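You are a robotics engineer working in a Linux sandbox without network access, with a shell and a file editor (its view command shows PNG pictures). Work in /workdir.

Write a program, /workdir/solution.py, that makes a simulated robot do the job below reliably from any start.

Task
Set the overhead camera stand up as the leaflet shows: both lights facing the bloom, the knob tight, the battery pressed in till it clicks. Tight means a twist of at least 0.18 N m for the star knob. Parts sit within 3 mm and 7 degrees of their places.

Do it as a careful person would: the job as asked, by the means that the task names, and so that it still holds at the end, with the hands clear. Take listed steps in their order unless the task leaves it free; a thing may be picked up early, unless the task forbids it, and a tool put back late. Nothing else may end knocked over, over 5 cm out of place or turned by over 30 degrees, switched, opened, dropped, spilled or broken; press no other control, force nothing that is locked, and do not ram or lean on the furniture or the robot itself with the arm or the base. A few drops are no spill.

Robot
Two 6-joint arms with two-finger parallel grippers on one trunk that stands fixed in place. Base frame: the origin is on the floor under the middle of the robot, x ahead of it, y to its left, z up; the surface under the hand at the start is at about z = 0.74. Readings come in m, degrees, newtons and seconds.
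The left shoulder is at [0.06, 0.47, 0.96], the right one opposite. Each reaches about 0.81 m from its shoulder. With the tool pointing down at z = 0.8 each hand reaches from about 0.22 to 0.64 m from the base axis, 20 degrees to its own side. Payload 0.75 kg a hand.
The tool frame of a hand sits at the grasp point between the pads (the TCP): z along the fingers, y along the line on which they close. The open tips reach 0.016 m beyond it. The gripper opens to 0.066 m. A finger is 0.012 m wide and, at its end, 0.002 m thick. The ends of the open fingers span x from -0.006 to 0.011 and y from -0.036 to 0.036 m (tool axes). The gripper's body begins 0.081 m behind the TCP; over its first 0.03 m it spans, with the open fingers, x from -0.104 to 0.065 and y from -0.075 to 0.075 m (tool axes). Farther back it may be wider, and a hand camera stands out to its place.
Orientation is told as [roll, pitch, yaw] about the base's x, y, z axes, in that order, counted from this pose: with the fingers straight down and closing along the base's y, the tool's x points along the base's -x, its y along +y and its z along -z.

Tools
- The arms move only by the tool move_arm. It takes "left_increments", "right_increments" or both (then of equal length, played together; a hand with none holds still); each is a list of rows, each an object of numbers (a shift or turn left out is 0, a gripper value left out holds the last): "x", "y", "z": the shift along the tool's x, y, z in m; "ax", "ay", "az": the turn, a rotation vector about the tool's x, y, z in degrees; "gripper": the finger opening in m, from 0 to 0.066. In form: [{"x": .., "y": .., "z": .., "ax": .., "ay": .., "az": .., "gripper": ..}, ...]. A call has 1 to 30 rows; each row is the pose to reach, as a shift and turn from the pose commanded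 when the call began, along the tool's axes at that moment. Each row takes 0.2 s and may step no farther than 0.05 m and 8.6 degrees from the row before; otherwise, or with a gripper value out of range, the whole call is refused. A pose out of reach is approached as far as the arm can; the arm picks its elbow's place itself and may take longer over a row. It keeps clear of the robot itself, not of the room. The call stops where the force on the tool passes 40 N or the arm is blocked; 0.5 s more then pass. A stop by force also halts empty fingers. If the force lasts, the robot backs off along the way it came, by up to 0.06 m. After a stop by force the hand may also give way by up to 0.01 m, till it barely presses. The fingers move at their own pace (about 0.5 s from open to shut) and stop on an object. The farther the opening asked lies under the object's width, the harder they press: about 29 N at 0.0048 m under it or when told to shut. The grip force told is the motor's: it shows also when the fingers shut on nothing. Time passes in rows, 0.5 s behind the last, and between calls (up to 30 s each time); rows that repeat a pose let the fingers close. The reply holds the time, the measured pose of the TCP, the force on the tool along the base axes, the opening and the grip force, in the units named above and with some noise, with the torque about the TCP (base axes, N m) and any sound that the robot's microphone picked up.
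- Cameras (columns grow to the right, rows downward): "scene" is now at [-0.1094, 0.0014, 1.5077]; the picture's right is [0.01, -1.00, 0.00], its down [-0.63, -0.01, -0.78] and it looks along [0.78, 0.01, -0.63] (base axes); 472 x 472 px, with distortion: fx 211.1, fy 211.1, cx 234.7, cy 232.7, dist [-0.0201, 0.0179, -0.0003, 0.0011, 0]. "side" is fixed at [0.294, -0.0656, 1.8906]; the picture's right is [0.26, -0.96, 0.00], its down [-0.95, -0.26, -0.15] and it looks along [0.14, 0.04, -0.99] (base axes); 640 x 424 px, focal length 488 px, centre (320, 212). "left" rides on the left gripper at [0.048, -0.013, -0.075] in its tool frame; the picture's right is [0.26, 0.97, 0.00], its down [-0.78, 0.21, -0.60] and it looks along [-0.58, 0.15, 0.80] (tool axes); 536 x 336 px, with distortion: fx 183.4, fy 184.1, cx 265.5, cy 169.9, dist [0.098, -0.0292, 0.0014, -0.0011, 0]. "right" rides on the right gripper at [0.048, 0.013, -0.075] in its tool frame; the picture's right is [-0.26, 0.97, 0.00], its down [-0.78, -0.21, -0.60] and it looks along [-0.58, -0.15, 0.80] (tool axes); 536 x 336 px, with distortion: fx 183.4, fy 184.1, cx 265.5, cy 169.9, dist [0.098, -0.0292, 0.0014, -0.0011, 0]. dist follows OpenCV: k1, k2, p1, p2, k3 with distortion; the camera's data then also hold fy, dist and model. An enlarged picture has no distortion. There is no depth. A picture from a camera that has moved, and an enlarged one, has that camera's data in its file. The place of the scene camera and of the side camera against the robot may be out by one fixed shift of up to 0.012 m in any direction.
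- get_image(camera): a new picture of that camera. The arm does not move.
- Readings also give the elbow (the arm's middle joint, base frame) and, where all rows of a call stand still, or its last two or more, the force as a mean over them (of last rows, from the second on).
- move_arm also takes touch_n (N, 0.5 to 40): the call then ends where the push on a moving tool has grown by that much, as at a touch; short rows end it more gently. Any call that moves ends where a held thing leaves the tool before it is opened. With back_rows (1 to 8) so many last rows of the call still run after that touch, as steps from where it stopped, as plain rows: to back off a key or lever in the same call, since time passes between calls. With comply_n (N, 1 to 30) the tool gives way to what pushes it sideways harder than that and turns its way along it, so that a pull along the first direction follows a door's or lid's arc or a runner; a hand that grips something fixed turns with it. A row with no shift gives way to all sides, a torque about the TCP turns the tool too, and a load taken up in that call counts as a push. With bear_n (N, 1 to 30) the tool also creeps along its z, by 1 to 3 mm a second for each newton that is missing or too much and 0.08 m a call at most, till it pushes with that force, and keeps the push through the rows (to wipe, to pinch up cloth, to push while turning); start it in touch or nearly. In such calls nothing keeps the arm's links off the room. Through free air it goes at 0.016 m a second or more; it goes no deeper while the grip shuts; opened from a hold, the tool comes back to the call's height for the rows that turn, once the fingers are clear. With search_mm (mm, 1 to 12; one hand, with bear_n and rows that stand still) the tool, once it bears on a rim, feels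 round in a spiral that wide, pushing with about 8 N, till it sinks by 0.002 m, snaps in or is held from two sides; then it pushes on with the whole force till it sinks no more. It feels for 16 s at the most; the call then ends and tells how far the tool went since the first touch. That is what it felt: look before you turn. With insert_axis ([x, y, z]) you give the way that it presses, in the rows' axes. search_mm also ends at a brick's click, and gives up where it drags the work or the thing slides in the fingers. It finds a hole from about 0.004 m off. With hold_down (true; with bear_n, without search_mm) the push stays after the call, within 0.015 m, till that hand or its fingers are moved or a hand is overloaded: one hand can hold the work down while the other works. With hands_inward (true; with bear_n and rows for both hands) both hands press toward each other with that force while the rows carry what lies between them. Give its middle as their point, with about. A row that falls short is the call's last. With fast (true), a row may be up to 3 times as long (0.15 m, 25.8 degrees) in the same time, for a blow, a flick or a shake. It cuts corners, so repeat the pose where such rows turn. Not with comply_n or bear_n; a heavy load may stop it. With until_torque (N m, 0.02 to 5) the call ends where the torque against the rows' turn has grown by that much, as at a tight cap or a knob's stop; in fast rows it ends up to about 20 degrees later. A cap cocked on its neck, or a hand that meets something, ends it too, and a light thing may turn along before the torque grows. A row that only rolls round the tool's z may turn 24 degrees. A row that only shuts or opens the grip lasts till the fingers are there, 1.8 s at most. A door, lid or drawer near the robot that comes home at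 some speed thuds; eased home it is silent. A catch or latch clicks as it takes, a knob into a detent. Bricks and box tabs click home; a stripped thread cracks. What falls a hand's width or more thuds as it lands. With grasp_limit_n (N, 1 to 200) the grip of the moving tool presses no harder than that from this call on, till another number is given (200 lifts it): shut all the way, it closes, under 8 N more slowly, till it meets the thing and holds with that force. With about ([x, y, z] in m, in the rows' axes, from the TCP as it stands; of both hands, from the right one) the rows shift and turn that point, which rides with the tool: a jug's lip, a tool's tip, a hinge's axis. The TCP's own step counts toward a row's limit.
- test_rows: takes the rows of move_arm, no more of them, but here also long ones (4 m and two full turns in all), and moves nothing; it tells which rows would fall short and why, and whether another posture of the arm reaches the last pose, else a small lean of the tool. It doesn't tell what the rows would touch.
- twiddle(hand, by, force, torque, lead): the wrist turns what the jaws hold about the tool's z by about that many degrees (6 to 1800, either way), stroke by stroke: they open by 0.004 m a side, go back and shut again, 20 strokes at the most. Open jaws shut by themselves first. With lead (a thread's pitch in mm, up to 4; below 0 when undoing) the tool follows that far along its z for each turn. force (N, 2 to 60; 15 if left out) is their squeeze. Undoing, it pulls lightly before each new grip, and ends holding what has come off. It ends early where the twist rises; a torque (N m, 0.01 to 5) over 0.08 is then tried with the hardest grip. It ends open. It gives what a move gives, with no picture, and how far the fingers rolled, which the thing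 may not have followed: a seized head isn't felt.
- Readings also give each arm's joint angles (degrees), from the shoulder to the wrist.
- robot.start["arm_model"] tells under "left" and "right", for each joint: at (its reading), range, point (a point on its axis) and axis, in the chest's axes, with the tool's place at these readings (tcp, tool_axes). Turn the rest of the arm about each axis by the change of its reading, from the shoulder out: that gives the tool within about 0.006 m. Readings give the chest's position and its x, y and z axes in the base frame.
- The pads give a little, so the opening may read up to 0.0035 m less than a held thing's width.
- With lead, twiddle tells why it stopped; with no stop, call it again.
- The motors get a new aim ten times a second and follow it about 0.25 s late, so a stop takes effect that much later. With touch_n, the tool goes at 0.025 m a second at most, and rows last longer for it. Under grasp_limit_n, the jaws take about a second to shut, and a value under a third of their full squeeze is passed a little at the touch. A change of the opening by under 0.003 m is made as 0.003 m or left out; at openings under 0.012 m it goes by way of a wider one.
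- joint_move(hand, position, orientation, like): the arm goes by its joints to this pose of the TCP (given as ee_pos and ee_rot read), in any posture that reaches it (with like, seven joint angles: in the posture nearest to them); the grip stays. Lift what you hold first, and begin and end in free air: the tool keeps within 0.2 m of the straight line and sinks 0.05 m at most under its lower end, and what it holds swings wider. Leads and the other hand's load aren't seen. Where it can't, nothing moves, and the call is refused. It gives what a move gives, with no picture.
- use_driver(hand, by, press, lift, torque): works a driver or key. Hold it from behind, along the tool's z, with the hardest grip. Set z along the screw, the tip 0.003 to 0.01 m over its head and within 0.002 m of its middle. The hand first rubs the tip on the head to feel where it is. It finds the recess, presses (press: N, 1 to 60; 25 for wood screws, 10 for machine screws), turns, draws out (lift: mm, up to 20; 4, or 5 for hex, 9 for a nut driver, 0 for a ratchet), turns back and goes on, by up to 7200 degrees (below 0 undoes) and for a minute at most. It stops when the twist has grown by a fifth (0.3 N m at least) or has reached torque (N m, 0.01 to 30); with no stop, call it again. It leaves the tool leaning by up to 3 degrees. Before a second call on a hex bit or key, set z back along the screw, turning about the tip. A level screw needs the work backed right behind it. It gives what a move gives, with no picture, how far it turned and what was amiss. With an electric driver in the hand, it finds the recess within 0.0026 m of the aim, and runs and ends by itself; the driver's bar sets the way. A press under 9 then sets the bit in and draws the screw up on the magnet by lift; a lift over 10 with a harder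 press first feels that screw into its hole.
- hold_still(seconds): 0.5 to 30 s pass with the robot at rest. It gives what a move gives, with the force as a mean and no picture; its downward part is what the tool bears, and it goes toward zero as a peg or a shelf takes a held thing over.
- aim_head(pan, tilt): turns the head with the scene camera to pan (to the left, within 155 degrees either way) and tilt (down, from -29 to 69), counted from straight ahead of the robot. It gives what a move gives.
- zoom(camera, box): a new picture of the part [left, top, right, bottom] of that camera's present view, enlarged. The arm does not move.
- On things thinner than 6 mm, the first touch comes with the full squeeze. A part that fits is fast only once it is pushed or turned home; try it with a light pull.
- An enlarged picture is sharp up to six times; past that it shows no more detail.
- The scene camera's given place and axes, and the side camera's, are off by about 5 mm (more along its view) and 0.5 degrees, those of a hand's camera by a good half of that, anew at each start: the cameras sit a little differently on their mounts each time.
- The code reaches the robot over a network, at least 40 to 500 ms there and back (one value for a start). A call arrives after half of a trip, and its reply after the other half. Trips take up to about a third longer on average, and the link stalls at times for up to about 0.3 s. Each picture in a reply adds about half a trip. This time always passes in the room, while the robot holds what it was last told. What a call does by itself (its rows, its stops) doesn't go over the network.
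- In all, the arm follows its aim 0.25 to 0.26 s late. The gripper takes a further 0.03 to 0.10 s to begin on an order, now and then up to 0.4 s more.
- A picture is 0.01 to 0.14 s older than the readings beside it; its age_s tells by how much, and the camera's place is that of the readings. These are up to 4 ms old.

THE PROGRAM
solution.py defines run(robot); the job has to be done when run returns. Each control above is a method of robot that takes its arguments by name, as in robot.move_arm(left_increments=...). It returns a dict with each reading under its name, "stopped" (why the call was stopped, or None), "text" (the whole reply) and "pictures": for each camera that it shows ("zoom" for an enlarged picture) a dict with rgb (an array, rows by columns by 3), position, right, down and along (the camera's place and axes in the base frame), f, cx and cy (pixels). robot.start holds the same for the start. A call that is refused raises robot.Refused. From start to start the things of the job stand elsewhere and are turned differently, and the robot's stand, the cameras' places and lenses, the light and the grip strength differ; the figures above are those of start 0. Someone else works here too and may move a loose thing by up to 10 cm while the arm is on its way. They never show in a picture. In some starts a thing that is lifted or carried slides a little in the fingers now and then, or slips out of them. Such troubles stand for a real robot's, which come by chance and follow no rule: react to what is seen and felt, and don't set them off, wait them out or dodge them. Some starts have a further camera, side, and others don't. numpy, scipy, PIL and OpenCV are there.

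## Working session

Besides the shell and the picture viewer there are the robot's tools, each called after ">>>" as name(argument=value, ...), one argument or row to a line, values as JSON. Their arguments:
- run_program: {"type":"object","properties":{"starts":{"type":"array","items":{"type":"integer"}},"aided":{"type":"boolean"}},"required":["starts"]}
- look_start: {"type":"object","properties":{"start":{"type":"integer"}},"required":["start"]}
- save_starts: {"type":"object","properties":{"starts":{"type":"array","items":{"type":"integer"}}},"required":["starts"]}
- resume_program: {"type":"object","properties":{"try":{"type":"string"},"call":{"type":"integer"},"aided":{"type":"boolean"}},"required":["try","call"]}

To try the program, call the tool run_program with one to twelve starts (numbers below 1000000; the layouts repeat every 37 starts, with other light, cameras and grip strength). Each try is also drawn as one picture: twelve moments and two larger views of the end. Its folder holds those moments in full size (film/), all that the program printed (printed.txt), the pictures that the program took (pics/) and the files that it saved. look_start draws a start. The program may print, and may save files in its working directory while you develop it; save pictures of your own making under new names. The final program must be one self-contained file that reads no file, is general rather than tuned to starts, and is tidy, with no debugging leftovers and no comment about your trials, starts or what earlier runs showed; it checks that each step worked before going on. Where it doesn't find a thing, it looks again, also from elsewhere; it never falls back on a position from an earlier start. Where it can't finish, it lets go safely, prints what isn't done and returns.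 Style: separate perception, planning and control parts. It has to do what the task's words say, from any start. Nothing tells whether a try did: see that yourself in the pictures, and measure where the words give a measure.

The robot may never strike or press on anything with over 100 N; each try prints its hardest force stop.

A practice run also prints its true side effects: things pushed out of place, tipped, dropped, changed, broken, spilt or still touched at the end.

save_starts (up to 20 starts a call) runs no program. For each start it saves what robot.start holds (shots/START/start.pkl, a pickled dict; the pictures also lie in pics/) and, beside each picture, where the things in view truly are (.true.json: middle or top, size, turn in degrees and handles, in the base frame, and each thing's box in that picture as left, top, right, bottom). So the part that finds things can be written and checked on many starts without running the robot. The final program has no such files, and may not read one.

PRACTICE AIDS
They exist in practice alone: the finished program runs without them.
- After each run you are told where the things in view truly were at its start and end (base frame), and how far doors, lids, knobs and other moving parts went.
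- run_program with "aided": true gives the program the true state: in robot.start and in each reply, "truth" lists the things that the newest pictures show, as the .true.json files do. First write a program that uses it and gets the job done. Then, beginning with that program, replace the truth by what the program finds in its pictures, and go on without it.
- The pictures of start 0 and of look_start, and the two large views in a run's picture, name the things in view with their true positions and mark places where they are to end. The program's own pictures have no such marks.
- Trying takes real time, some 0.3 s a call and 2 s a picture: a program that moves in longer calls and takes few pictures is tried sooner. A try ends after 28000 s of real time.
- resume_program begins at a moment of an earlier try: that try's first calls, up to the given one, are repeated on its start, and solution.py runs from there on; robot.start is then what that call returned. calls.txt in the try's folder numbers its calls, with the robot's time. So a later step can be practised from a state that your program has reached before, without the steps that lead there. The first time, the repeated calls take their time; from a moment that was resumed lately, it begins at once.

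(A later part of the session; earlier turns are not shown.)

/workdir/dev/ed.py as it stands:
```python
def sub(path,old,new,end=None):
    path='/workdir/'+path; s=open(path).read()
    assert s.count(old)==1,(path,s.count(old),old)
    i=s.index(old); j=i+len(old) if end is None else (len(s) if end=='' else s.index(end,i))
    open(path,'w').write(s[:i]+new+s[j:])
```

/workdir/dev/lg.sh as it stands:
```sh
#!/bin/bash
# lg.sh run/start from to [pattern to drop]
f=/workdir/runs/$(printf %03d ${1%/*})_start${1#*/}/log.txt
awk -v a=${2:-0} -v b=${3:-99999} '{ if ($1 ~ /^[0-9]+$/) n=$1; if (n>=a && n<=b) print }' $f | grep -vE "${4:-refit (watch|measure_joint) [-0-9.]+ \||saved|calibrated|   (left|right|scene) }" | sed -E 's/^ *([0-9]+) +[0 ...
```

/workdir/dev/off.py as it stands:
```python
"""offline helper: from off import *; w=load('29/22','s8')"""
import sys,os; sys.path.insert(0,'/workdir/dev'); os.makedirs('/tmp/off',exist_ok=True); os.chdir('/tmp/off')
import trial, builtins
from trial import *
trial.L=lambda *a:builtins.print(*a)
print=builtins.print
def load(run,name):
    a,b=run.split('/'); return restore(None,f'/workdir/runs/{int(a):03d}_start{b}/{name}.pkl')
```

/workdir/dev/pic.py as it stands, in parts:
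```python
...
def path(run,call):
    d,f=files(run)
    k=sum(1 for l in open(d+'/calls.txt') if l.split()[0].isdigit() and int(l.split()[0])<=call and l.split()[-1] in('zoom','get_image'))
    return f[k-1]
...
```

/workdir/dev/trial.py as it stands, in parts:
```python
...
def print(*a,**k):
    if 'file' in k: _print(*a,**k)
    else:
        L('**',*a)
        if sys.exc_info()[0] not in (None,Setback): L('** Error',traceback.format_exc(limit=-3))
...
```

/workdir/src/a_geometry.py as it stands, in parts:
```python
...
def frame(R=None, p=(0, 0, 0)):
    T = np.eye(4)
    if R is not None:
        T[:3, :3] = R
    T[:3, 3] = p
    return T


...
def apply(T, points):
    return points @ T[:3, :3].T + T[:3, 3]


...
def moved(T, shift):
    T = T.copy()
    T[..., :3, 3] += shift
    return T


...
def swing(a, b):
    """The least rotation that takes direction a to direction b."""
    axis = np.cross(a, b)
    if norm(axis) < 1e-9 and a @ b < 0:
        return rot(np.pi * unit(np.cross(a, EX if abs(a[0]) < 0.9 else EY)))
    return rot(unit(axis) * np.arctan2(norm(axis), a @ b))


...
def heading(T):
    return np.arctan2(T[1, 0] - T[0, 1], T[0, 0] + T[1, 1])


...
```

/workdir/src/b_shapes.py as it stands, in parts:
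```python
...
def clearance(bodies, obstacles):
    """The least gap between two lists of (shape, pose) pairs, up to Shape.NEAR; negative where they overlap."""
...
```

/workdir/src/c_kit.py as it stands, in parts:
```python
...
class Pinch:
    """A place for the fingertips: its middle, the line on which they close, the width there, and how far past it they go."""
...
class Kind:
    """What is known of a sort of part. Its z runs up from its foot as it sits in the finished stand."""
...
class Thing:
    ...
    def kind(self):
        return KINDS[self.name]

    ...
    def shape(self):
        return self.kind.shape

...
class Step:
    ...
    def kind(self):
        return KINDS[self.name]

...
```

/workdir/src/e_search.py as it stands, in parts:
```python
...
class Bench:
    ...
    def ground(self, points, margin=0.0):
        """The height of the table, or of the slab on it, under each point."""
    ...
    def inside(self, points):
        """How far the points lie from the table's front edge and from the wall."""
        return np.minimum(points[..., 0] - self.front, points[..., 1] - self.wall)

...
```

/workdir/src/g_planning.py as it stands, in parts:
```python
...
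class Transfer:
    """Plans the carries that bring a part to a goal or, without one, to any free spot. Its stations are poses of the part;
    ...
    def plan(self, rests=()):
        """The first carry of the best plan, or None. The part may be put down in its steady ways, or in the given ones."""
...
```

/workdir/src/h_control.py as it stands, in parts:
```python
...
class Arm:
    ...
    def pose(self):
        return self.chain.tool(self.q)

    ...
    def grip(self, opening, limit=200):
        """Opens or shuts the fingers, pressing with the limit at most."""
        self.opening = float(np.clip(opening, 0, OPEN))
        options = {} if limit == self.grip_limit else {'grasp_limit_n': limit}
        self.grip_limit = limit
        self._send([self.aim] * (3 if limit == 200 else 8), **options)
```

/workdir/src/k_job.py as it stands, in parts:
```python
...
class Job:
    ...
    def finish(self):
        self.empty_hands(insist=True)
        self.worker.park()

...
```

```bash
cd /workdir && dev/lg.sh 43/25 821 850; dev/lg.sh 43/27 943 952; python3 dev/show.py 43/25:822,830 43/27:944,951; cat dev/show.py
```

```text
821 rock boom [-0.7 -0.0 -0.1 0.2 -0.2 -0.6] 0.2s
821 joint camera [-1.0 -1.0 0.1] [-0.0 0.2 0.4] entry 14 gap 0.0 [err [-3.3 0.2 0.9] tilt 0/0]
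821 == step battery
829 find battery 1.34 s0.91 moved [-0.6 0.1 -0.6] 0.6s [err [-4.1 1.2 -0.4] tilt 90/90]
829 plan battery NONE 256 1.8s
829 plan battery NONE 256 2.9s
829 ** blockers of battery []
829 ** Setback: there is no way to grip the battery.
842 survey front 0.250 wall -0.64 base [360.6 -4.8] -10 [] 0s 346MB
842 == step battery
848 find battery 1.37 s0.94 moved [-0.1 -0.1 -0.2] 0.6s [err [-4.3 1.1 -0.6] tilt 89/90]
848 plan battery NONE 260 1.9s
848 plan battery NONE 260 1.6s
848 ** blockers of battery []
848 ** Setback: there is no way to grip the battery.
943 == step microphone
950 find microphone 1.14 s0.75 moved [1.0 0.3 -0.2] 0.7s [err [5.1 1.3 -2.3] tilt 91/91]
950 plan microphone NONE 272 1.3s
950 plan microphone NONE 272 1.4s
950 ** blockers of microphone []
950 ** Setback: there is no way to grip the microphone.
import sys,glob,cv2,numpy as np
sys.path.insert(0,'/workdir/dev')
from PIL import Image
ims=[]
for a in sys.argv[1:]:
    run,ns=a.split(':')
    for n in ns.split(','):
        for f in sorted(glob.glob(f'/workdir/runs/{run.split("/")[0].zfill(3)}_start{run.split("/")[1]}/v/{int(n):04d}_*')):
            im=cv2.imread(f)[...,::-1]
            if im.shape[1]>1610: im=cv2.resize(im,(1608,im.shape[0]*1608//im.shape[1]),interpolation=cv2.INTER_AREA)
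            ims.append(im)
rows=[]; 
for im in ims:
    if rows and rows[-1].shape[0]==im.shape[0] and rows[-1].shape[1]+im.shape[1]<=1610: rows[-1]=np.hstack([rows[-1],im])
    else: rows.append(im)
W=max(r.shape[1] for r in rows)
Image.fromarray(np.vstack([np.pad(r,((0,2),(0,W-r.shape[1]),(0,0))) for r in rows])).save('/tmp/a.png')Traceback (most recent call last):
  File "/workdir/dev/show.py", line 16, in <module>
    W=max(r.shape[1] for r in rows)
ValueError: max() iterable argument is empty
```

```bash
cd /workdir && cat src/c_kit.py
```

```text
# ======================================================================================================================
# The kit: each part's shape, where it can be gripped, and where the leaflet puts it (dimensions in mm)
# ======================================================================================================================

@dataclass
class Pinch:
    """A place for the fingertips: its middle, the line on which they close, the width there, and how far past it they go."""
    point: tuple
    axis: np.ndarray
    width: float
    cost: float = 0.0
    depths: tuple = (6, 1.5)


@dataclass(eq=False)
class Kind:
    """What is known of a sort of part. Its z runs up from its foot as it sits in the finished stand."""
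    shape: Shape
    folds: int = 1              # turns about z that leave it the same; 0 for a round part
    rests: tuple = ()           # which of its directions point up as it lies steadily
    pinches: tuple = ()         # one of each set that looks alike
    foot: tuple = (0, 0, 0)     # the point at which it first meets the stand
    entry: float = 0.0          # how far above its place it is then
    squeeze: float = 200        # newtons
    push: float = 5             # newtons that ease it in
    reversible: bool = False    # either end may be up
    screwed: bool = False
    clicks: bool = False

    def twins(self, steps=12):
        """The changes of pose that make no difference."""
        count = self.folds or steps
        turns = [frame(rz(2 * np.pi * i / count)) for i in range(count)]
        flip = frame(rx(np.pi), self.shape.high[2] * EZ)
        return np.array(turns + [flip @ turn for turn in turns if self.reversible])

    def lies(self):
        """All directions that may point up, steadily or not, leaving out those that look alike."""
        lies, twins = [], self.twins()[:, :3, :3]
        for up in (*self.rests, EZ, -EZ, EY, -EY, EX, -EX):
            if all((twins @ up @ other).max() < 0.95 for other in lies):
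                lies.append(up)
        return lies

    def like(self, pose, other):
        """The twin of the pose that is turned most like the other pose."""
        twins = pose @ self.twins(1)
        if not self.folds:
            twins = np.array([twin @ frame(rz(heading(inv(twin) @ other))) for twin in twins])
        return twins[np.einsum('nij,ij->n', twins[:, :3, :3], other[:3, :3]).argmax()]

    def levelled(self, pose):
        """The same pose, but for a round part with its x level."""
        return pose if self.folds else pose @ frame(rz(np.arctan2(-pose[2, 0], pose[2, 1])))

    def gap(self, pose, other):
        """How far apart the part's middles are at two poses, and how far it is turned between them."""
        pose = self.like(pose, other)
        return norm(apply(pose, self.shape.middle) - apply(other, self.shape.middle)), norm(offset(pose, other)[3:])

    def same(self, pose, other, shift, turn):
        return bool(np.all(np.less(self.gap(pose, other), (shift, turn))))


def with_sockets(shape):
    shape.spacing = 2 * MM
    shape.box((35, 35), (10, 45), 'dark', (0, 65), foot=False).rectangle((21, 21), 45, (0, 65))
    for x in (-96, 96):
        shape.box((23, 31), (10, 26), 'dark', (x, -40), foot=False).rectangle((5, 13), 26, (x, -40))
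    return shape.cylinder(6, (10, 16), 'steel', (0, -40), rims=(1,))


def base_kind():
    shape = with_sockets(Shape(4).box((250, 190), (0, 10), 'plate', foot=False))
    pinches = [Pinch((0, 65, 29), axis, 35, depths=(8,)) for axis in (EX, EY)]
    pinches += [Pinch((x, -40, 20), axis, width, 2, (4,)) for x in (-96, 96) for axis, width in ((EX, 23), (EY, 31))]
    return Kind(shape.finish(900), pinches=pinches)


def parts_board_kind():
    shape = Shape(5).box((240, 280), (0, 18), 'board', foot=False)
    shape.spacing = 2.5 * MM
    shape.box((31, 31), (18, 48), 'board', (40, 80), foot=False)
    for place in ((75, -25), (-5, -20)):
        shape.cylinder(5, (18, 26), 'board', place, rims=(1,))
    return Kind(shape.finish(900))


def gear_board_kind():
    shape = Shape(5).box((230, 260), (0, 18), 'board', foot=False)
    shape.spacing = 2.5 * MM
    shape.box((39, 25), (18, 26), 'board', (25, 0), foot=False).circle(26, 18, (-55, -65)).circle(8, 18, (70, -75))
    return Kind(shape.rectangle((5, 13), 18, (-60, 70)).rectangle((5, 13), 18, (60, 70)).finish(900))


def plinth_kind():
    shape = Shape(2.5).cylinder(56, (0, 20), 'white').circle(5, 20).circle(7, 0)
    pinches = [Pinch((0, 0, 11), EX, 56), Pinch((14, 0, 10), EZ, 20, 0.5)]
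    return Kind(shape.finish(), 0, (EZ, -EZ, EY), pinches, entry=6 * MM)


def bloom_kind():
    shape = Shape(0.8).turned([(1, 0), (2.8, 0.1), (4, 1.5), (4, 13)], 'stalk', rims=()).turned([(10, 13), (15, 18)], 'stalk', rims=())
    shape.spacing, shape.ragged = 2 * MM, {'stalk': 0, 'petal': 1.5 * MM}
    shape.turned([(16, 18), (32, 22), (41, 29), (46.5, 40), (26, 47)], 'petal', rims=())
    rests = (-EZ, unit(np.array([0, 1, 0.8])))
    return Kind(shape.finish(), 0, rests, [Pinch((0, 0, 36), EX, 44)], entry=13 * MM, squeeze=13, push=1.5)


def light_kind():
    shape = Shape(1.5).box((4, 12), (0, 14), 'steel').box((14, 20), (14, 18), 'dark')
    shape.cylinder(8, (18, 54), 'steel', rims=()).soft_box((16, 46), (54, 94), 3, 'dark')
    shape.loop([(8, -20.3, 56.8), (8, 20.3, 56.8), (8, 20.3, 91.2), (8, -20.3, 91.2)])
    shape.patch((7.9, -20.3, 56.8), (8, 20.3, 91.2), 'led')
    pinches = [Pinch((0, 0, z), axis, width, cost) for z, cost in ((66, 0), (80, 0.2)) for axis, width in ((EX, 16), (EY, 46))]
    return Kind(shape.finish(), 1, (EX, -EX, -EZ), pinches + [Pinch((0, 0, 34), axis, 8, 0.8) for axis in (EX, EY)], entry=14 * MM)


def column_kind():
    shape = Shape(3).box((20, 20), (0, 150), 'mirror')
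    shape.spacing = 1.5 * MM
    shape.box((12, 12), (150, 161), 'steel', foot=False).cylinder(6, (161, 175), 'steel', rims=(1,))
    pinches = [Pinch((0, 0, z), EX, 20, cost, (6,)) for z, cost in ((60, 0), (80, 0.4), (115, 1.5))]
    return Kind(shape.finish(), 4, (EX,), pinches, entry=35 * MM)


def boom_kind():
    shape = Shape(3).box((48, 205), (0, 12), 'blue')
    shape.spacing = 2 * MM
    for y in (-98.3, -56.7):
        shape.box((48, 4), (12, 18), 'blue', (0, y), foot=False)
    for z in (0, 12):
        shape.circle(25, z, (0, -77.5)).rectangle((13, 13), z, (0, 27.5))
    shape.circle(7, 12, (0, -24.5)).cylinder(7, (12, 28), 'steel', (0, 83.5), rims=(1,))
    pinches = [Pinch((0, y, 7), EX, 48, abs(y - 18) / 25, (5, 2)) for y in (18, 5, -12, 38)]
    return Kind(shape.finish(700), 1, (EZ,), pinches, (0, 27.5 * MM, 0), entry=11 * MM)


def knob_kind():
    shape = Shape(1.5).cylinder(24, (0, 12), 'red', rims=(0,)).lobed(6, 0.8, ((15.65, 13), (15.65, 24), (14.05, 27)), 'red')
    pinches = [Pinch((0, 0, 19), EY, 30.5, depths=(4, 0)), Pinch((0, 0, 19), EX, 32.5, 0.6, (4, 0)), Pinch((0, 0, 6), EX, 24, 0.5)]
    return Kind(shape.finish(), 6, (EZ, -EZ, EY), pinches, entry=13 * MM, screwed=True)


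def weight_kind():
    shape = Shape(2).cylinder(36.5, (0, 20), 'brass').circle(8, 0).circle(8, 20)
    pinches = [Pinch((0, 0, 10), EX, 36.5, depths=(5, 1.5)), Pinch((0, 10, 10), EZ, 20, 0.5)]
    return Kind(shape.finish(), 0, (EZ,), pinches, entry=16 * MM, reversible=True)


def camera_kind():
    shape = Shape(2).box((52, 36), (14, 46), 'white').cylinder(24, (0, 14), 'dark').rectangle((29, 15), 46)
    for y in (-18, 18):
        shape.loop([(-20.2, y, 18), (20.2, y, 18), (20.2, y, 42), (-20.2, y, 42)])
        shape.patch((-20.2, y - 0.1, 18), (20.2, y + 0.1, 42), 'dark')
    shape.patch((-14.5, -7.5, 45.9), (14.5, 7.5, 46), 'hollow')
    pinches = [Pinch((0, 0, z), axis, width, cost) for z, cost in ((30, 0), (37, 0.2)) for axis, width in ((EX, 52), (EY, 36))]
    return Kind(shape.finish(), 2, (EZ, -EZ, EX, EY), pinches, entry=14 * MM)


def battery_kind():
    shape = Shape(1.5).box((28, 14), (0, 25), 'teal').box((28, 14), (25, 31), 'dark', foot=False)
    pinches = [Pinch((0, 0, z), axis, width, cost) for z, cost in ((25, 0), (18, 0)) for axis, width in ((EX, 28), (EY, 14))]
    return Kind(shape.finish(), 2, (EZ, -EZ, EX, EY), pinches, entry=16 * MM, clicks=True)


def microphone_kind():
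    shape = Shape(1.5).turned([(4, 0), (6, 2), (6, 10)], 'steel', rims=(0,)).cylinder(14, (10, 32), 'dark', rims=(0,))
    shape.turned([(18, 32), (21, 34), (21, 53), (17, 57), (8, 60)], 'dark')
    return Kind(shape.finish(), 0, (EY,), [Pinch((0, 0, 21), EX, 14, 0.2), Pinch((0, 0, 42), EX, 21)], entry=10 * MM)


KINDS = {'base': base_kind(), 'parts board': parts_board_kind(), 'gear board': gear_board_kind(),
         'plinth': plinth_kind(), 'bloom': bloom_kind(), 'light': light_kind(), 'column': column_kind(),
         'boom': boom_kind(), 'knob': knob_kind(), 'counterweight': weight_kind(), 'camera': camera_kind(),
         'battery': battery_kind(), 'microphone': microphone_kind()}
SLABS = ('base', 'parts board', 'gear board')
BOARDS, BOARD_HEIGHT = SLABS[1:], 18 * MM
SOCKETS = with_sockets(Shape()).finish(200)

# The leaflet's steps in order: the part, what it goes on, and its place there. The lights' faces are on their +x.
LEAFLET = (('plinth', 'base', at(0, -40, 10)),
           ('bloom', 'plinth', at(0, 0, 7)),
           ('light', 'base', at(96, -40, 12, turn=np.pi)),
           ('light', 'base', at(-96, -40, 12)),
           ('column', 'base', at(0, 65, 10)),
           ('boom', 'column', at(0, -27.5, 150)),
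           ('knob', 'column', at(0, 0, 162)),
           ('counterweight', 'boom', at(0, 83.5, 12)),
           ('camera', 'boom', at(0, -77.5, -2)),
           ('battery', 'camera', at(0, 0, 30)),
           ('microphone', 'boom', at(0, -24.5, 2)))

# The holders on the boards, in which parts may stand.
HOLDERS = {'plinth': [('parts board', at(75, -100, 18))],
           'bloom': [('parts board', at(-10, -100, 5))],
           'column': [('parts board', at(40, 80, 18))],
           'counterweight': [('parts board', at(75, -25, 18))],
           'knob': [('parts board', at(-5, -20, 18))],
           'light': [('gear board', at(x, 70, 4, turn=turn)) for x in (-60, 60) for turn in (0, np.pi)],
           'camera': [('gear board', at(-55, -65, 4, turn=turn)) for turn in np.arange(12) * np.pi / 12],
           'battery': [('gear board', at(25, 0, 18))],
           'microphone': [('gear board', at(70, -75, 8))]}


@dataclass(eq=False)
class Thing:
    name: str
    pose: np.ndarray = None     # None while it is not known where it is
    parent: 'Thing' = None      # what it sits on, once it is fitted
    examined: bool = False      # whether its pose comes from a close look
    mirages: tuple = ()         # places where it seemed to be but was not

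    @property
    def kind(self):
        return KINDS[self.name]

    @property
    def shape(self):
        return self.kind.shape

    @property
    def middle(self):
        return apply(self.pose, self.shape.middle)


@dataclass(eq=False)
class Step:
    """One of the leaflet's steps."""
    name: str
    parent: Thing
    place: np.ndarray
    part: Thing = None          # the part that has been fitted
    done: bool = False

    @property
    def kind(self):
        return KINDS[self.name]

    @property
    def target(self):
        return self.parent.pose @ self.place

    @property
    def mouth(self):
        """Where the part's foot goes in."""
        return apply(self.target, self.kind.foot + self.kind.entry * EZ)

    def miss(self, pose):
        """Where the foot of the part at this pose is from its place, along the axes of that."""
        foot = np.array(self.kind.foot, float)
        return (apply(pose, foot) - apply(self.kind.like(self.target, pose), foot)) @ self.target[:3, :3]

    def astray(self, pose):
        """How far from the middle of the mouth the axis of the part at this pose passes."""
        foot = apply(self.kind.like(pose, self.target), np.array(self.kind.foot, float))
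        return norm(np.cross(self.mouth - foot, pose[:3, 2]))

    def entered(self, pose):
        """Whether the foot of the part at this pose has passed the mouth."""
        depth = self.kind.entry - self.miss(pose)[2]
        return depth > 2.5 * MM and self.astray(pose) < 2 * MM + 0.4 * depth

    def seats(self, pose):
        """Whether the part at this pose is in its place; a screwed one only has to sit on its thread."""
        kind = self.kind
        turn = angle(pose[:3, 2], self.target[:3, 2]) if kind.screwed else kind.gap(pose, self.target)[1]
        return (self.astray(pose) < 5 * MM and self.miss(pose)[2] < (11 if kind.screwed else 3) * MM
                and turn < (15 if kind.shape.ragged else 9) * DEG)

    def assign(self, part):
        """Notes that a part is on, or with None, that it is off again."""
        if self.part:
            self.part.parent, self.part.examined, self.done = None, False, False
        self.part = part
        if part:
            part.parent = self.parent
```

```bash
cd /workdir && python3 dev/show.py 43/25:829 43/27:950
```

```text
(no output)
```

View /tmp/a.png

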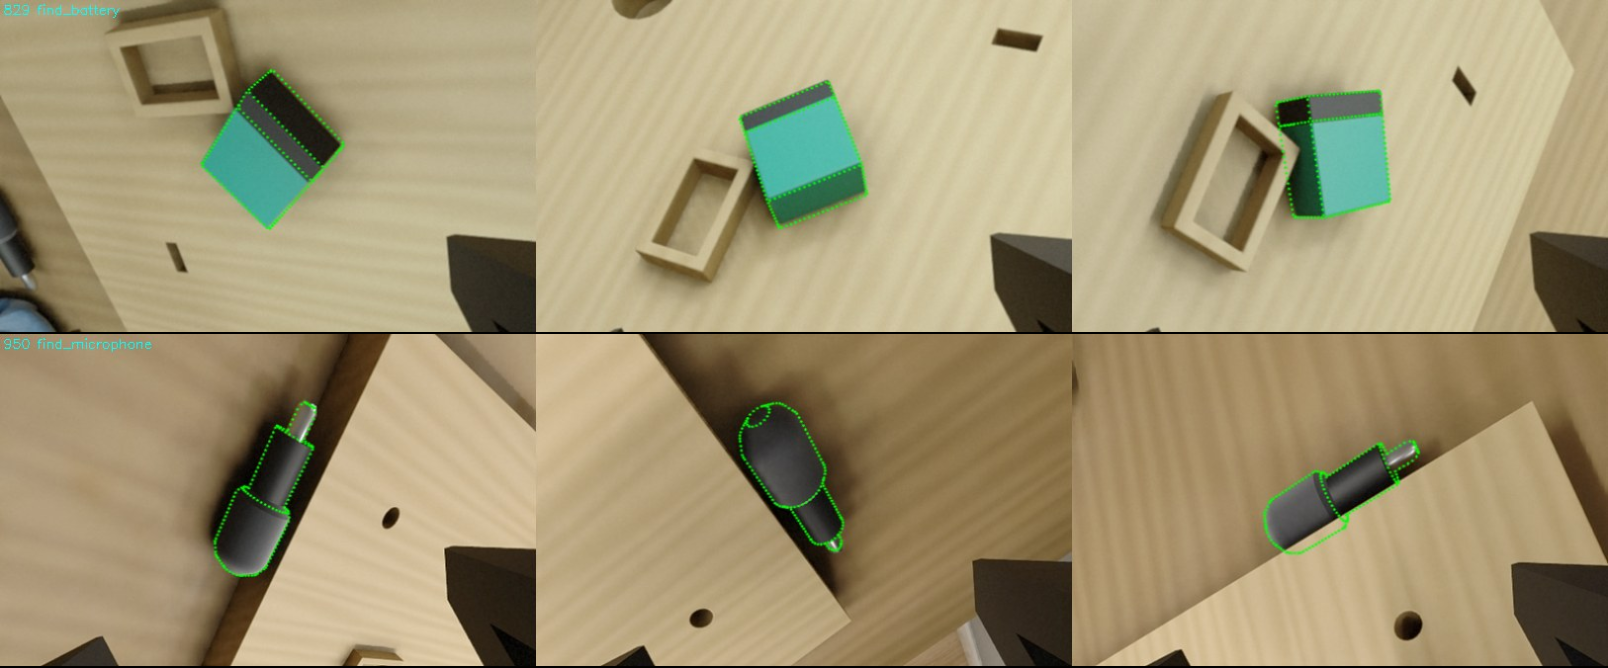

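```bash
cd /workdir && cat > /tmp/e.py <<'E'
import sys; sys.path.insert(0,'/workdir/dev')
from ed import sub
sub('src/c_kit.py','''for z, cost in ((25, 0), (18, 0)) for axis, width in ((EX, 28), (EY, 14))]
    return Kind(shape.finish(), 2, (EZ, -EZ, EX, EY), pinches, entry=16 * MM, clicks=True)''',
'''for z, cost in ((25, 0), (18, 0), (8, 1)) for axis, width in ((EX, 28), (EY, 14))]
    pinches += [Pinch((x, 0, 15.5), EZ, 31, 1 + x / 10) for x in (0, 6)]
    return Kind(shape.finish(), 2, (EZ, -EZ, EX, EY), pinches, entry=16 * MM, clicks=True)''')
sub('src/c_kit.py','''    return Kind(shape.finish(), 0, (EY,), [Pinch((0, 0, 21), EX, 14, 0.2), Pinch((0, 0, 42), EX, 21)], entry=10 * MM)''',
'''    pinches = [Pinch((0, 0, 21), EX, 14, 0.2), Pinch((0, 0, 42), EX, 21), Pinch((0, 0, 30), EZ, 60, 6, (5, 3))]
    return Kind(shape.finish(), 0, (EY,), pinches, entry=10 * MM)''')
sub('src/c_kit.py','''    return Kind(shape.finish(), 2, (EZ, -EZ, EX, EY), pinches, entry=14 * MM)''',
'''    return Kind(shape.finish(), 2, (EZ, -EZ, EX, EY), pinches + [Pinch((0, 0, 23), EZ, 46, 2)], entry=14 * MM)''')
sub('src/c_kit.py','''    return Kind(shape.finish(), 6, (EZ, -EZ, EY), pinches, entry=13 * MM, screwed=True)''',
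'''    pinches += [Pinch((6, 0, 13.5), EZ, 27, 2, (4,))]
    return Kind(shape.finish(), 6, (EZ, -EZ, EY), pinches, entry=13 * MM, screwed=True)''')
sub('src/c_kit.py','''for y in (18, 5, -12, 38)]''','''for y in (18, 5, -12, 38, -38, 62)]''')
E
python3 /tmp/e.py; cat > /tmp/mc.py <<'E'
import sys; sys.path.insert(0,'/workdir/dev')
from off import *
import trial
trial.L=lambda *a:None
w=load('43/25','s8'); b=w.bench
p=b['battery']; m=Transfer(w.room,p,b.steps[9].target).plan(); print(m and (m.grip.width,m.last,m.cost))
w=load('43/27','base'); b=w.bench
for q in b.parts: q.pose=None
rnd=np.random.default_rng(1)
fixed=[(t.shape,t.pose) for t in b.slabs.values()]
for name in sys.argv[1:]:
    p=b[name]; bad=[]; N=16; t0=time.time()
    for n in range(N):
        rest=p.kind.rests[rnd.integers(len(p.kind.rests))]
        slab=b['gear board' if name in('light','camera','battery','microphone') else 'parts board']
        while True:
            along=n%2
            R=rz(heading(slab.pose)+rnd.integers(4)*np.pi/2+rnd.normal()*0.05 if along else rnd.uniform(0,6.28))@swing(rest,EZ)
            c=np.r_[slab.pose[:2,3]+rnd.uniform(-.25,.25,2),0.8]
            P=frame(R,c-R@p.shape.middle); g=b.ground(c[None])[0]
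            P=moved(P,(g-apply(P,p.shape.corners)[:,2].min())*EZ)
            if b.inside(c)<0.03 or c[0]>0.65 or abs(c[1])>0.6: continue
            if (b.ground(apply(P,p.shape.outline))==g).mean()<0.9: continue
            sides=[(s,moved(T,(-0.02*EZ if 0 else 0*EZ))) for s,T in fixed]
            d=clearance([(p.shape,moved(P,0.003*EZ))],fixed)
            if 0<d<0.0025: break
        p.pose=P
        if Transfer(w.room,p).plan() is None: bad.append((n,np.round(rest,1).tolist(),np.round(c[:2],2).tolist(),g>0.75))
    p.pose=None
    print(name,len(bad),'/',N,bad,f'{time.time()-t0:.0f}s',flush=True)
E
(python3 /tmp/mc.py microphone battery camera light knob > /tmp/mc1.txt 2>&1 &  python3 /tmp/mc.py plinth bloom column boom counterweight > /tmp/mc2.txt 2>&1; wait); cat /tmp/mc1.txt /tmp/mc2.txt | cut -c1-600
```

```text
(0.031, False, np.float64(9.828629243270006))
microphone 0 / 16 [] 38s
battery 0 / 16 [] 18s
camera 0 / 16 [] 11s
light 0 / 16 [] 6s
knob 0 / 16 [] 15s
(0.031, False, np.float64(9.828629243270006))
plinth 0 / 16 [] 20s
bloom 0 / 16 [] 10s
column 5 / 16 [(0, [1.0, 0.0, 0.0], [0.55, 0.12], np.False_), (3, [1.0, 0.0, 0.0], [0.32, 0.26], np.False_), (7, [1.0, 0.0, 0.0], [0.61, 0.44], np.False_), (9, [1.0, 0.0, 0.0], [0.54, 0.22], np.False_), (11, [1.0, 0.0, 0.0], [0.4, 0.22], np.False_)] 4s
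boom 4 / 16 [(0, [0.0, 0.0, 1.0], [0.59, 0.12], np.False_), (1, [0.0, 0.0, 1.0], [0.63, 0.41], np.False_), (4, [0.0, 0.0, 1.0], [0.59, 0.12], np.False_), (13, [0.0, 0.0, 1.0], [0.4, 0.2], np.False_)] 5s
counterweight 0 / 16 [] 4s
```

```bash
cd /workdir && W=170 dev/lg.sh 43/30 534 720 'refit (watch|measure_joint) [-0-9.]+ \||saved|rock' | head -90
```

```text
534 joint boom [-0.3 0.2 1.6] [4.3 1.1 -1.3] entry 11 gap 0.0 [err [7.3 3.5 2.] tilt 5/5]
534 == step knob
534 slide 1 [398.5 -12.5] -1 awk [12.8 12.8] 2s
542 find knob 0.87 s0.70 moved [-4.3 -2.8 1.5] 0.7s [err [5.2 5.5 1.5] tilt 89/90]
542 plan knob left cost 12.7 last False w32 tip [0.0 -3.6 15.5] tilts 15>7 open 46,46 to [376.5 585.0 755.1] st 578 chk 140 2.3s
544 refit watch 0.77 REGAIN | knob s0.60 n180 d[-0.3 -0.3 0.5 -0.2 1.3 -0.6] [err [4.9 5.2 1.2] tilt 90/90]
546 refit watch 0.81 REGAIN | knob s0.59 n179 d[0.1 0.3 0.6 0.2 -0.4 0.3] [err [4.9 5.5 1.9] tilt 90/90]
548 hold knob gap 30.4/32 [-0.3 -1.1 -0.2 -0.4 0.4 -0.]
551 refit measure_load 0.75 | knob s0.65 n320 d[1.1 0.1 -0.6 -0.7 -0.6 -0.] [err [4.2 5.2 0.7] tilt 89/89]
551 plan knob held left cost 11.8 last False w30 tip [0.4 -2.8 14.5] tilts 15>8 open 0,44 to [376.5 585.0 755.1] st 578 chk 69 1.3s
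554 refit measure_load 0.63 | knob s0.62 n302 d[-0.0 0.1 -0.1 -0.5 -0.6 -0.7] [err [3.4 4.3 0.8] tilt 89/90]
565 find knob 0.97 s0.72 moved [-0.3 2.7 1.1] 0.7s [err [3.7 3.7 1.2] tilt 90/90]
565 plan knob left cost 7.6 last False w30 tip [-2.0 0.0 14.4] tilts 34>60 open 44,44 to [525.0 570.0 740.] st 578 chk 22 0.7s
571 hold knob gap 30.4/30 [-0.9 0.7 -0.3 -0.1 0.1 -0.1]
574 refit measure_load 0.73 | knob s0.64 n266 d[-0.1 -0.4 0.8 -0.2 -0.7 -0.9] [err [3.7 4.9 -0.3] tilt 91/90]
574 plan knob held left cost 7.4 last False w30 tip [-2.9 -0.2 14.5] tilts 35>59 open 0,44 to [525.0 570.0 740.] st 578 chk 4 0.6s
578 refit measure_load 0.56 | knob s0.69 n235 d[0.0 0.1 -0.3 1.6 0.9 -0.2] [err [5.9 3.5 1.1] tilt 2/1]
589 find knob 1.08 s0.79 moved [1.2 1.5 1.7] 0.7s [err [4.2 4.5 2.2] tilt 1/0]
589 plan knob left cost 3.1 last True w30 tip [3.0 0.0 15.] tilts 1>1 open 44,44 to [397.6 52.8 911.8] st 2 chk 2 0.0s
597 hold knob gap 30.4/30 [0.9 -1.0 0.8 0.1 0.1 0.2]
600 refit measure_load 0.80 | knob s0.76 n275 d[0.2 -0.8 -1.7 -0.0 0.0 0.4] [err [4.3 4.3 1.1] tilt 1/0]
600 plan knob held left cost 3.1 last True w30 tip [3.2 -0.8 16.7] tilts 1>1 open 0,44 to [397.6 52.8 911.8] st 2 chk 2 0.0s
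610 joint knob [0.4 -1.9 39.6] [0.2 -0.5 0.4] entry 13 gap 30.4 [err [6.7 3.8 2.8] tilt 2/1]
614 joint knob [-3.7 -1.6 19.] [-0.7 -0.7 0.2] entry 13 gap 30.4 [err [7.0 3.4 2.7] tilt 1/1]
621 thread 6 miss 0.7 z 2.3
625 joint knob [-3.9 -0.8 15.1] [-0.3 -1.3 0.2] entry 13 gap 30.4 [err [6.7 3.2 2.8] tilt 1/1]
631 joint knob [-7.1 -1.4 18.8] [-0.2 -2.0 -0.] entry 13 gap 30.4 [err [7.0 3.4 2.5] tilt 1/2]
636 thread 4 miss 0.9 z 1.7
640 joint knob [3.5 1.2 2.6] [1.0 1.1 0.1] entry 13 gap 30.4 [err [7.2 3.4 2.7] tilt 5/5]
650 joint knob [2.4 -3.8 4.1] [4.1 -4.3 26.9] entry 13 gap 0.0 [err [7.1 3.0 3.2] tilt 5/5]
652 ** Setback: the left hand cannot reach its goal.
669 survey front 0.310 wall -0.68 base [398.5 -12.5] -1 [] 0s 347MB
669 == step knob
676 refit measure_joint 0.88 REGAIN | knob s0.79 n541 d[12.0 -0.6 -1.3 -0.3 2.7 2.2] | column s0.81 n156 d[-0.1 -0.5 -0.8 -0.1 -0.0 -0.1] [err [7.1 2.6 2.3] tilt 4/5]
676 joint knob [13.8 -4.2 3.5] [2.9 -1.4 29.4] entry 13 gap 0.0 [err [7.1 2.6 2.3] tilt 4/5]
676 ** inspect knob False
676 slide 1 [398.5 -12.5] -1 awk [12.8 12.8] 2s
682 find knob 0.58 s0.82 moved [0.1 0.8 0.1] 0.4s [err [7.2 3.4 2.4] tilt 4/5]
682 plan knob left cost 6.7 last False w30 tip [2.5 0.0 14.6] tilts 7>8 open 44,44 to [570.0 555.0 740.] st 578 chk 44 0.6s
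689 hold knob gap 30.4/30 [-0.0 0.2 0.2 -0.2 0.1 0.1]
692 refit measure_load 0.81 | knob s0.76 n263 d[0.4 -0.7 -1.1 0.3 -0.1 0.1] [err [8.4 4.0 0.9] tilt 5/5]
692 plan knob held left cost 6.7 last False w30 tip [3.2 -0.5 15.7] tilts 8>8 open 0,44 to [570.0 555.0 740.] st 578 chk 4 0.6s
696 refit measure_load 0.81 | knob s0.73 n282 d[0.0 -0.1 -0.1 0.2 0.3 -0.] [err [5.4 4.9 0.5] tilt 0/1]
708 find knob 1.09 s0.82 moved [-0.2 0.8 1.8] 0.7s [err [3.8 4.8 2.3] tilt 0/0]
708 plan knob left cost 3.1 last True w30 tip [3.0 0.0 15.] tilts 0>1 open 44,44 to [397.4 51.7 910.2] st 2 chk 2 0.0s
714 hold knob gap 30.4/30 [-0.7 -0.2 -2.4 0.1 0.0 0.2]
717 refit measure_load 0.77 | knob s0.73 n280 d[1.5 -0.7 -0.1 0.0 0.3 0.] [err [4.1 4.7 0.2] tilt 1/0]
717 plan knob held left cost 3.1 last True w30 tip [4.5 -0.7 15.1] tilts 1>1 open 0,44 to [397.4 51.7 910.2] st 2 chk 2 0.0s
```

```bash
cd /workdir && python3 dev/show.py 43/30:534,625,640,650,676
```

```text
(no output)
```

View /tmp/a.png

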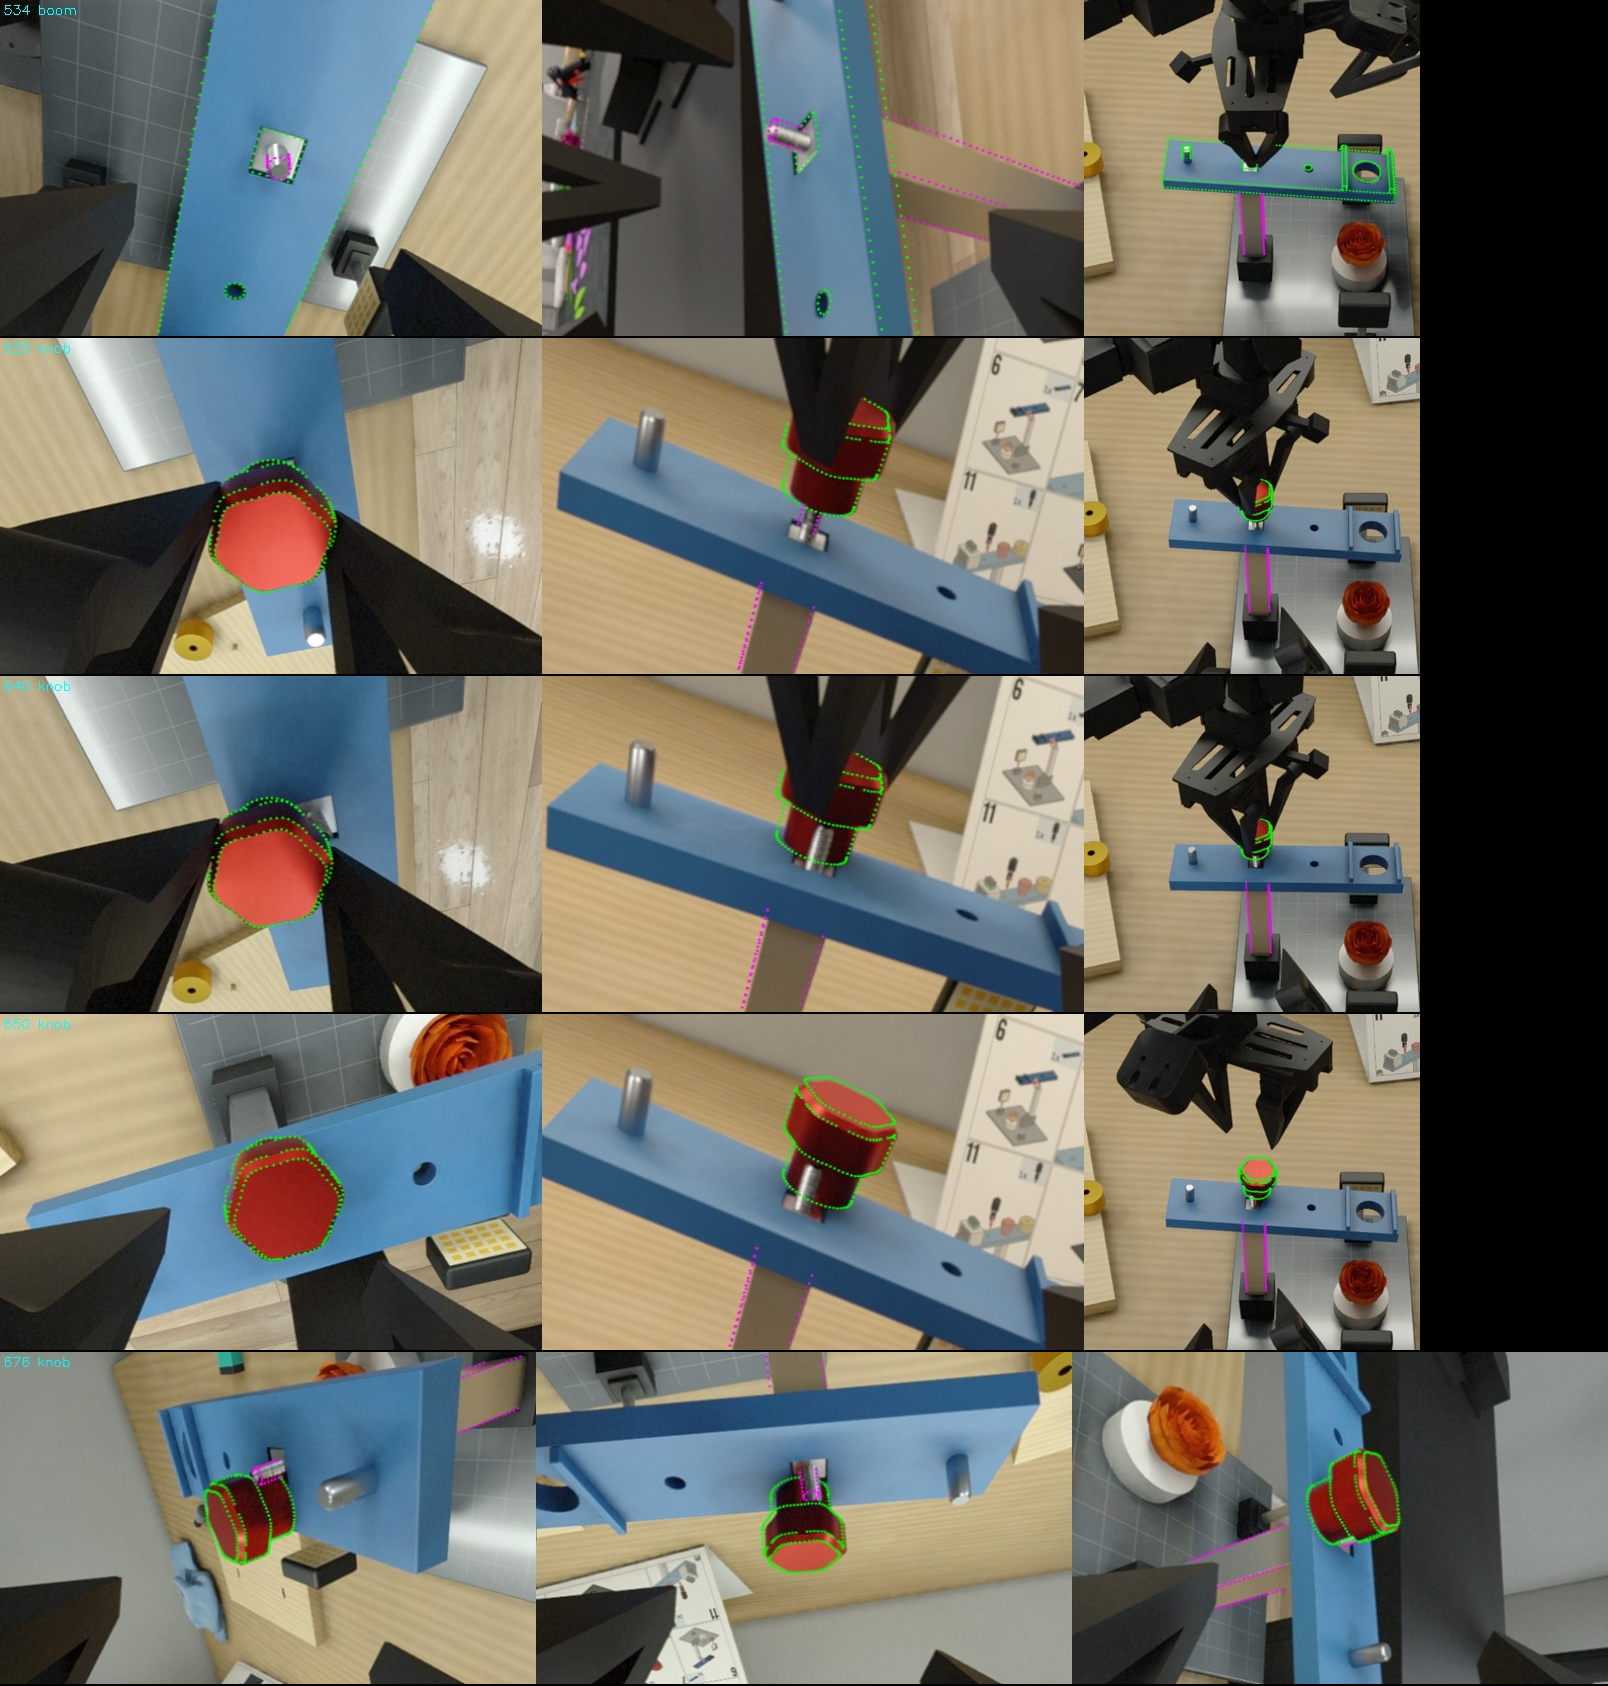

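```bash
cd /workdir && for d in runs/041_start* runs/043_start*; do echo "${d##*_} $(grep 'joint boom' $d/log.txt | tail -1 | sed -E 's/ +/ /g' | cut -d' ' -f4- | cut -c1-70) threads: $(awk '/== step/{s=$5} /thread/{n[s]++} END{for(k in n) printf "%s=%d ",substr(k,1,4),n[k]}' $d/log.txt)"; done; W=150 dev/lg.sh 43/32 599 816 'refit (watch|measure_joint|measure_load) [-0-9.]+ \||saved|rock|plan|hold' | head -50
```

```text
start1 joint boom [-0.1 0.3 1.7] [ 3.9 -0. -0.8] entry 11 gap 0.0 [err [ 1.3  threads: batt=1 came=2 coun=1 colu=1 ligh=2 boom=1 bloo=4 micr=1 plin=1 knob=1 
start17 joint boom [-0.1 0.2 1.6] [4.4 0.8 0.3] entry 11 gap 0.0 [err [ 1.7 -0 threads: batt=1 came=1 coun=1 colu=4 ligh=2 boom=4 bloo=1 micr=1 plin=1 knob=4 
start18 joint boom [-0.2 0.4 1.7] [ 4.1 -1.3 0.1] entry 11 gap 0.0 [err [ 7.3  threads: batt=2 came=1 coun=1 colu=1 ligh=8 boom=3 bloo=1 micr=1 plin=2 knob=17 
start21 joint boom [0.3 0.2 2.6] [ 4. 0.1 -1.3] entry 11 gap 0.0 [err [4. 1.9  threads: batt=1 came=1 coun=1 colu=1 ligh=5 boom=2 bloo=1 micr=3 plin=1 knob=4 
start22 joint boom [-0.6 0.6 3. ] [ 3.8 0.2 -0.1] entry 11 gap 0.0 [err [-1.7  threads: batt=1 came=1 coun=1 colu=1 ligh=3 boom=5 bloo=2 micr=1 plin=1 knob=1 
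start23 joint boom [-0.2 0. 1.2] [ 4. -1.4 0.9] entry 11 gap 0.0 [err [-1.8 -3 threads: batt=1 came=1 coun=1 colu=1 ligh=11 boom=4 bloo=1 micr=1 plin=1 knob=5 
start24 joint boom [-0.2 0.5 1.4] [ 3.5 -2.1 -0. ] entry 11 gap 0.0 [err [-1.  threads: batt=1 came=1 coun=1 colu=1 ligh=3 boom=1 bloo=1 micr=4 plin=1 knob=4 
start7 joint boom [-0. -0.1 1.6] [ 3.9 -1.6 -1. ] entry 11 gap 0.0 [err [-8.3 threads: batt=1 came=1 coun=1 colu=1 ligh=6 boom=1 bloo=1 micr=1 plin=2 knob=1 
start25 joint boom [-0.3 0.2 1.9] [ 3.7 -0.4 -1. ] entry 11 gap 0.0 [err [-2.5 threads: came=1 coun=1 colu=1 ligh=2 boom=1 bloo=3 plin=4 knob=1 
start27 joint boom [-0.5 0.5 1.4] [ 4. -0.1 0.5] entry 11 gap 0.0 [err [5.9 1. threads: batt=1 came=1 coun=1 colu=1 ligh=8 boom=1 bloo=2 plin=1 knob=4 
start28 joint boom [-0.3 0.6 2. ] [ 3.6 -2.1 -0. ] entry 11 gap 0.0 [err [1. 0 threads: batt=1 came=1 coun=1 colu=3 ligh=3 boom=1 bloo=1 micr=1 plin=1 knob=5 
start29 joint boom [ 0.4 -0.2 1.2] [ 4.5 0.7 -0.6] entry 11 gap 0.0 [err [4.6  threads: batt=3 came=1 coun=1 colu=1 ligh=3 boom=3 bloo=4 micr=1 plin=1 knob=2 
start30 joint boom [-0.3 0.2 1.6] [ 4.3 1.1 -1.3] entry 11 gap 0.0 [err [7.3 3 threads: batt=3 came=1 coun=1 colu=1 ligh=2 boom=3 bloo=3 micr=1 plin=1 knob=24 
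start31 joint boom [-0.3 0.4 2.4] [ 3.9 -0.4 0.5] entry 11 gap 0.0 [err [-1.8  threads: batt=1 came=1 coun=1 colu=1 ligh=2 boom=2 bloo=1 micr=1 plin=1 knob=1 
start32 joint boom [-0.4 0.4 1.3] [4.1 0.2 0.1] entry 11 gap 0.0 [err [6.5 0.4 threads: batt=2 came=1 coun=1 colu=1 ligh=3 boom=3 bloo=2 micr=1 plin=1 knob=4 
start33 joint boom [-0.3 0.4 1.3] [ 3.8 -0. 0.7] entry 11 gap 0.0 [err [ 3.6 - threads: batt=1 came=1 coun=1 colu=2 ligh=5 boom=7 bloo=1 micr=1 plin=1 knob=4 
599 joint boom [-0.4 0.4 1.3] [4.1 0.2 0.1] entry 11 gap 0.0 [err [6.5 0.4 0.6] tilt 5/5]
599 == step knob
606 find knob 0.76 s0.53 moved [-0.7 -0.8 0.2] 0.8s [err [7.1 -1.3 0.9] tilt 0/0]
608 refit watch 0.59 FAIL REGAIN | knob s0.40 n161 d[1.6 0.4 -1.8 0.0 -0.5 -0.9] [err [7.1 -1.3 0.6] tilt 0/0]
608 ** Setback: the knob is not where it was.
624 survey front 0.258 wall -0.64 base [370.4 1.3] -8 [] 0s 353MB
624 == step knob
630 find knob 0.89 s0.85 moved [0.0 -0.1 0.3] 0.8s [err [7.2 -1.4 0.9] tilt 0/0]
648 joint knob [1.9 0.3 40.3] [-0.4 -0.6 -0.1] entry 13 gap 30.6 [err [6.6 -0.7 1.6] tilt 2/1]
652 joint knob [-0.5 -1.3 17.8] [-0.1 -0.2 0.] entry 13 gap 30.6 [err [6.9 -0.1 2.3] tilt 1/0]
659 thread 5 miss 1.1 z 1.1
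663 joint knob [2.0 -1.2 13.9] [0.5 -0.9 -0.1] entry 13 gap 30.6 [err [6.6 -0.3 1.5] tilt 2/0]
669 joint knob [2.1 -0.8 20.7] [-0.4 -0.1 -0.5] entry 13 gap 30.6 [err [5.9 -1.3 2.1] tilt 1/1]
678 thread 6 miss 1.5 z 1.2
683 thread 4 miss 1.0 z 1.2
687 joint knob [1.4 -1.7 14.1] [-0.7 -0.8 -0.1] entry 13 gap 30.6 [err [6.0 -0.3 1.5] tilt 1/1]
699 joint knob [1.4 -1.8 18.4] [-1.0 -0.5 -0.] entry 13 gap 30.6 [err [5.5 0.5 1.9] tilt 1/1]
707 thread 7 miss 0.6 z -0.2
711 joint knob [-2.8 -0.8 7.4] [1.4 -1.2 -1.] entry 13 gap 30.6 [err [5.8 -1.2 1.9] tilt 2/1]
723 joint knob [-3.4 -1.7 8.2] [-0.4 -0.8 -19.8] entry 13 gap 0.0 [err [6.5 -0.3 2.7] tilt 1/1]
735 ** Setback: the knob does not get tight.
751 survey front 0.258 wall -0.64 base [370.4 1.3] -8 [] 0s 383MB
751 == step knob
759 joint knob [-0.7 -0.0 6.5] [0.5 0.1 -19.7] entry 13 gap 0.0 [err [5.5 -1.4 1.] tilt 2/1]
759 ** inspect knob True
804 ! stopped in row 11 (left hand): the torque grew by the amount asked; the commanded pose is now the measured one
816 == step counterweight
```

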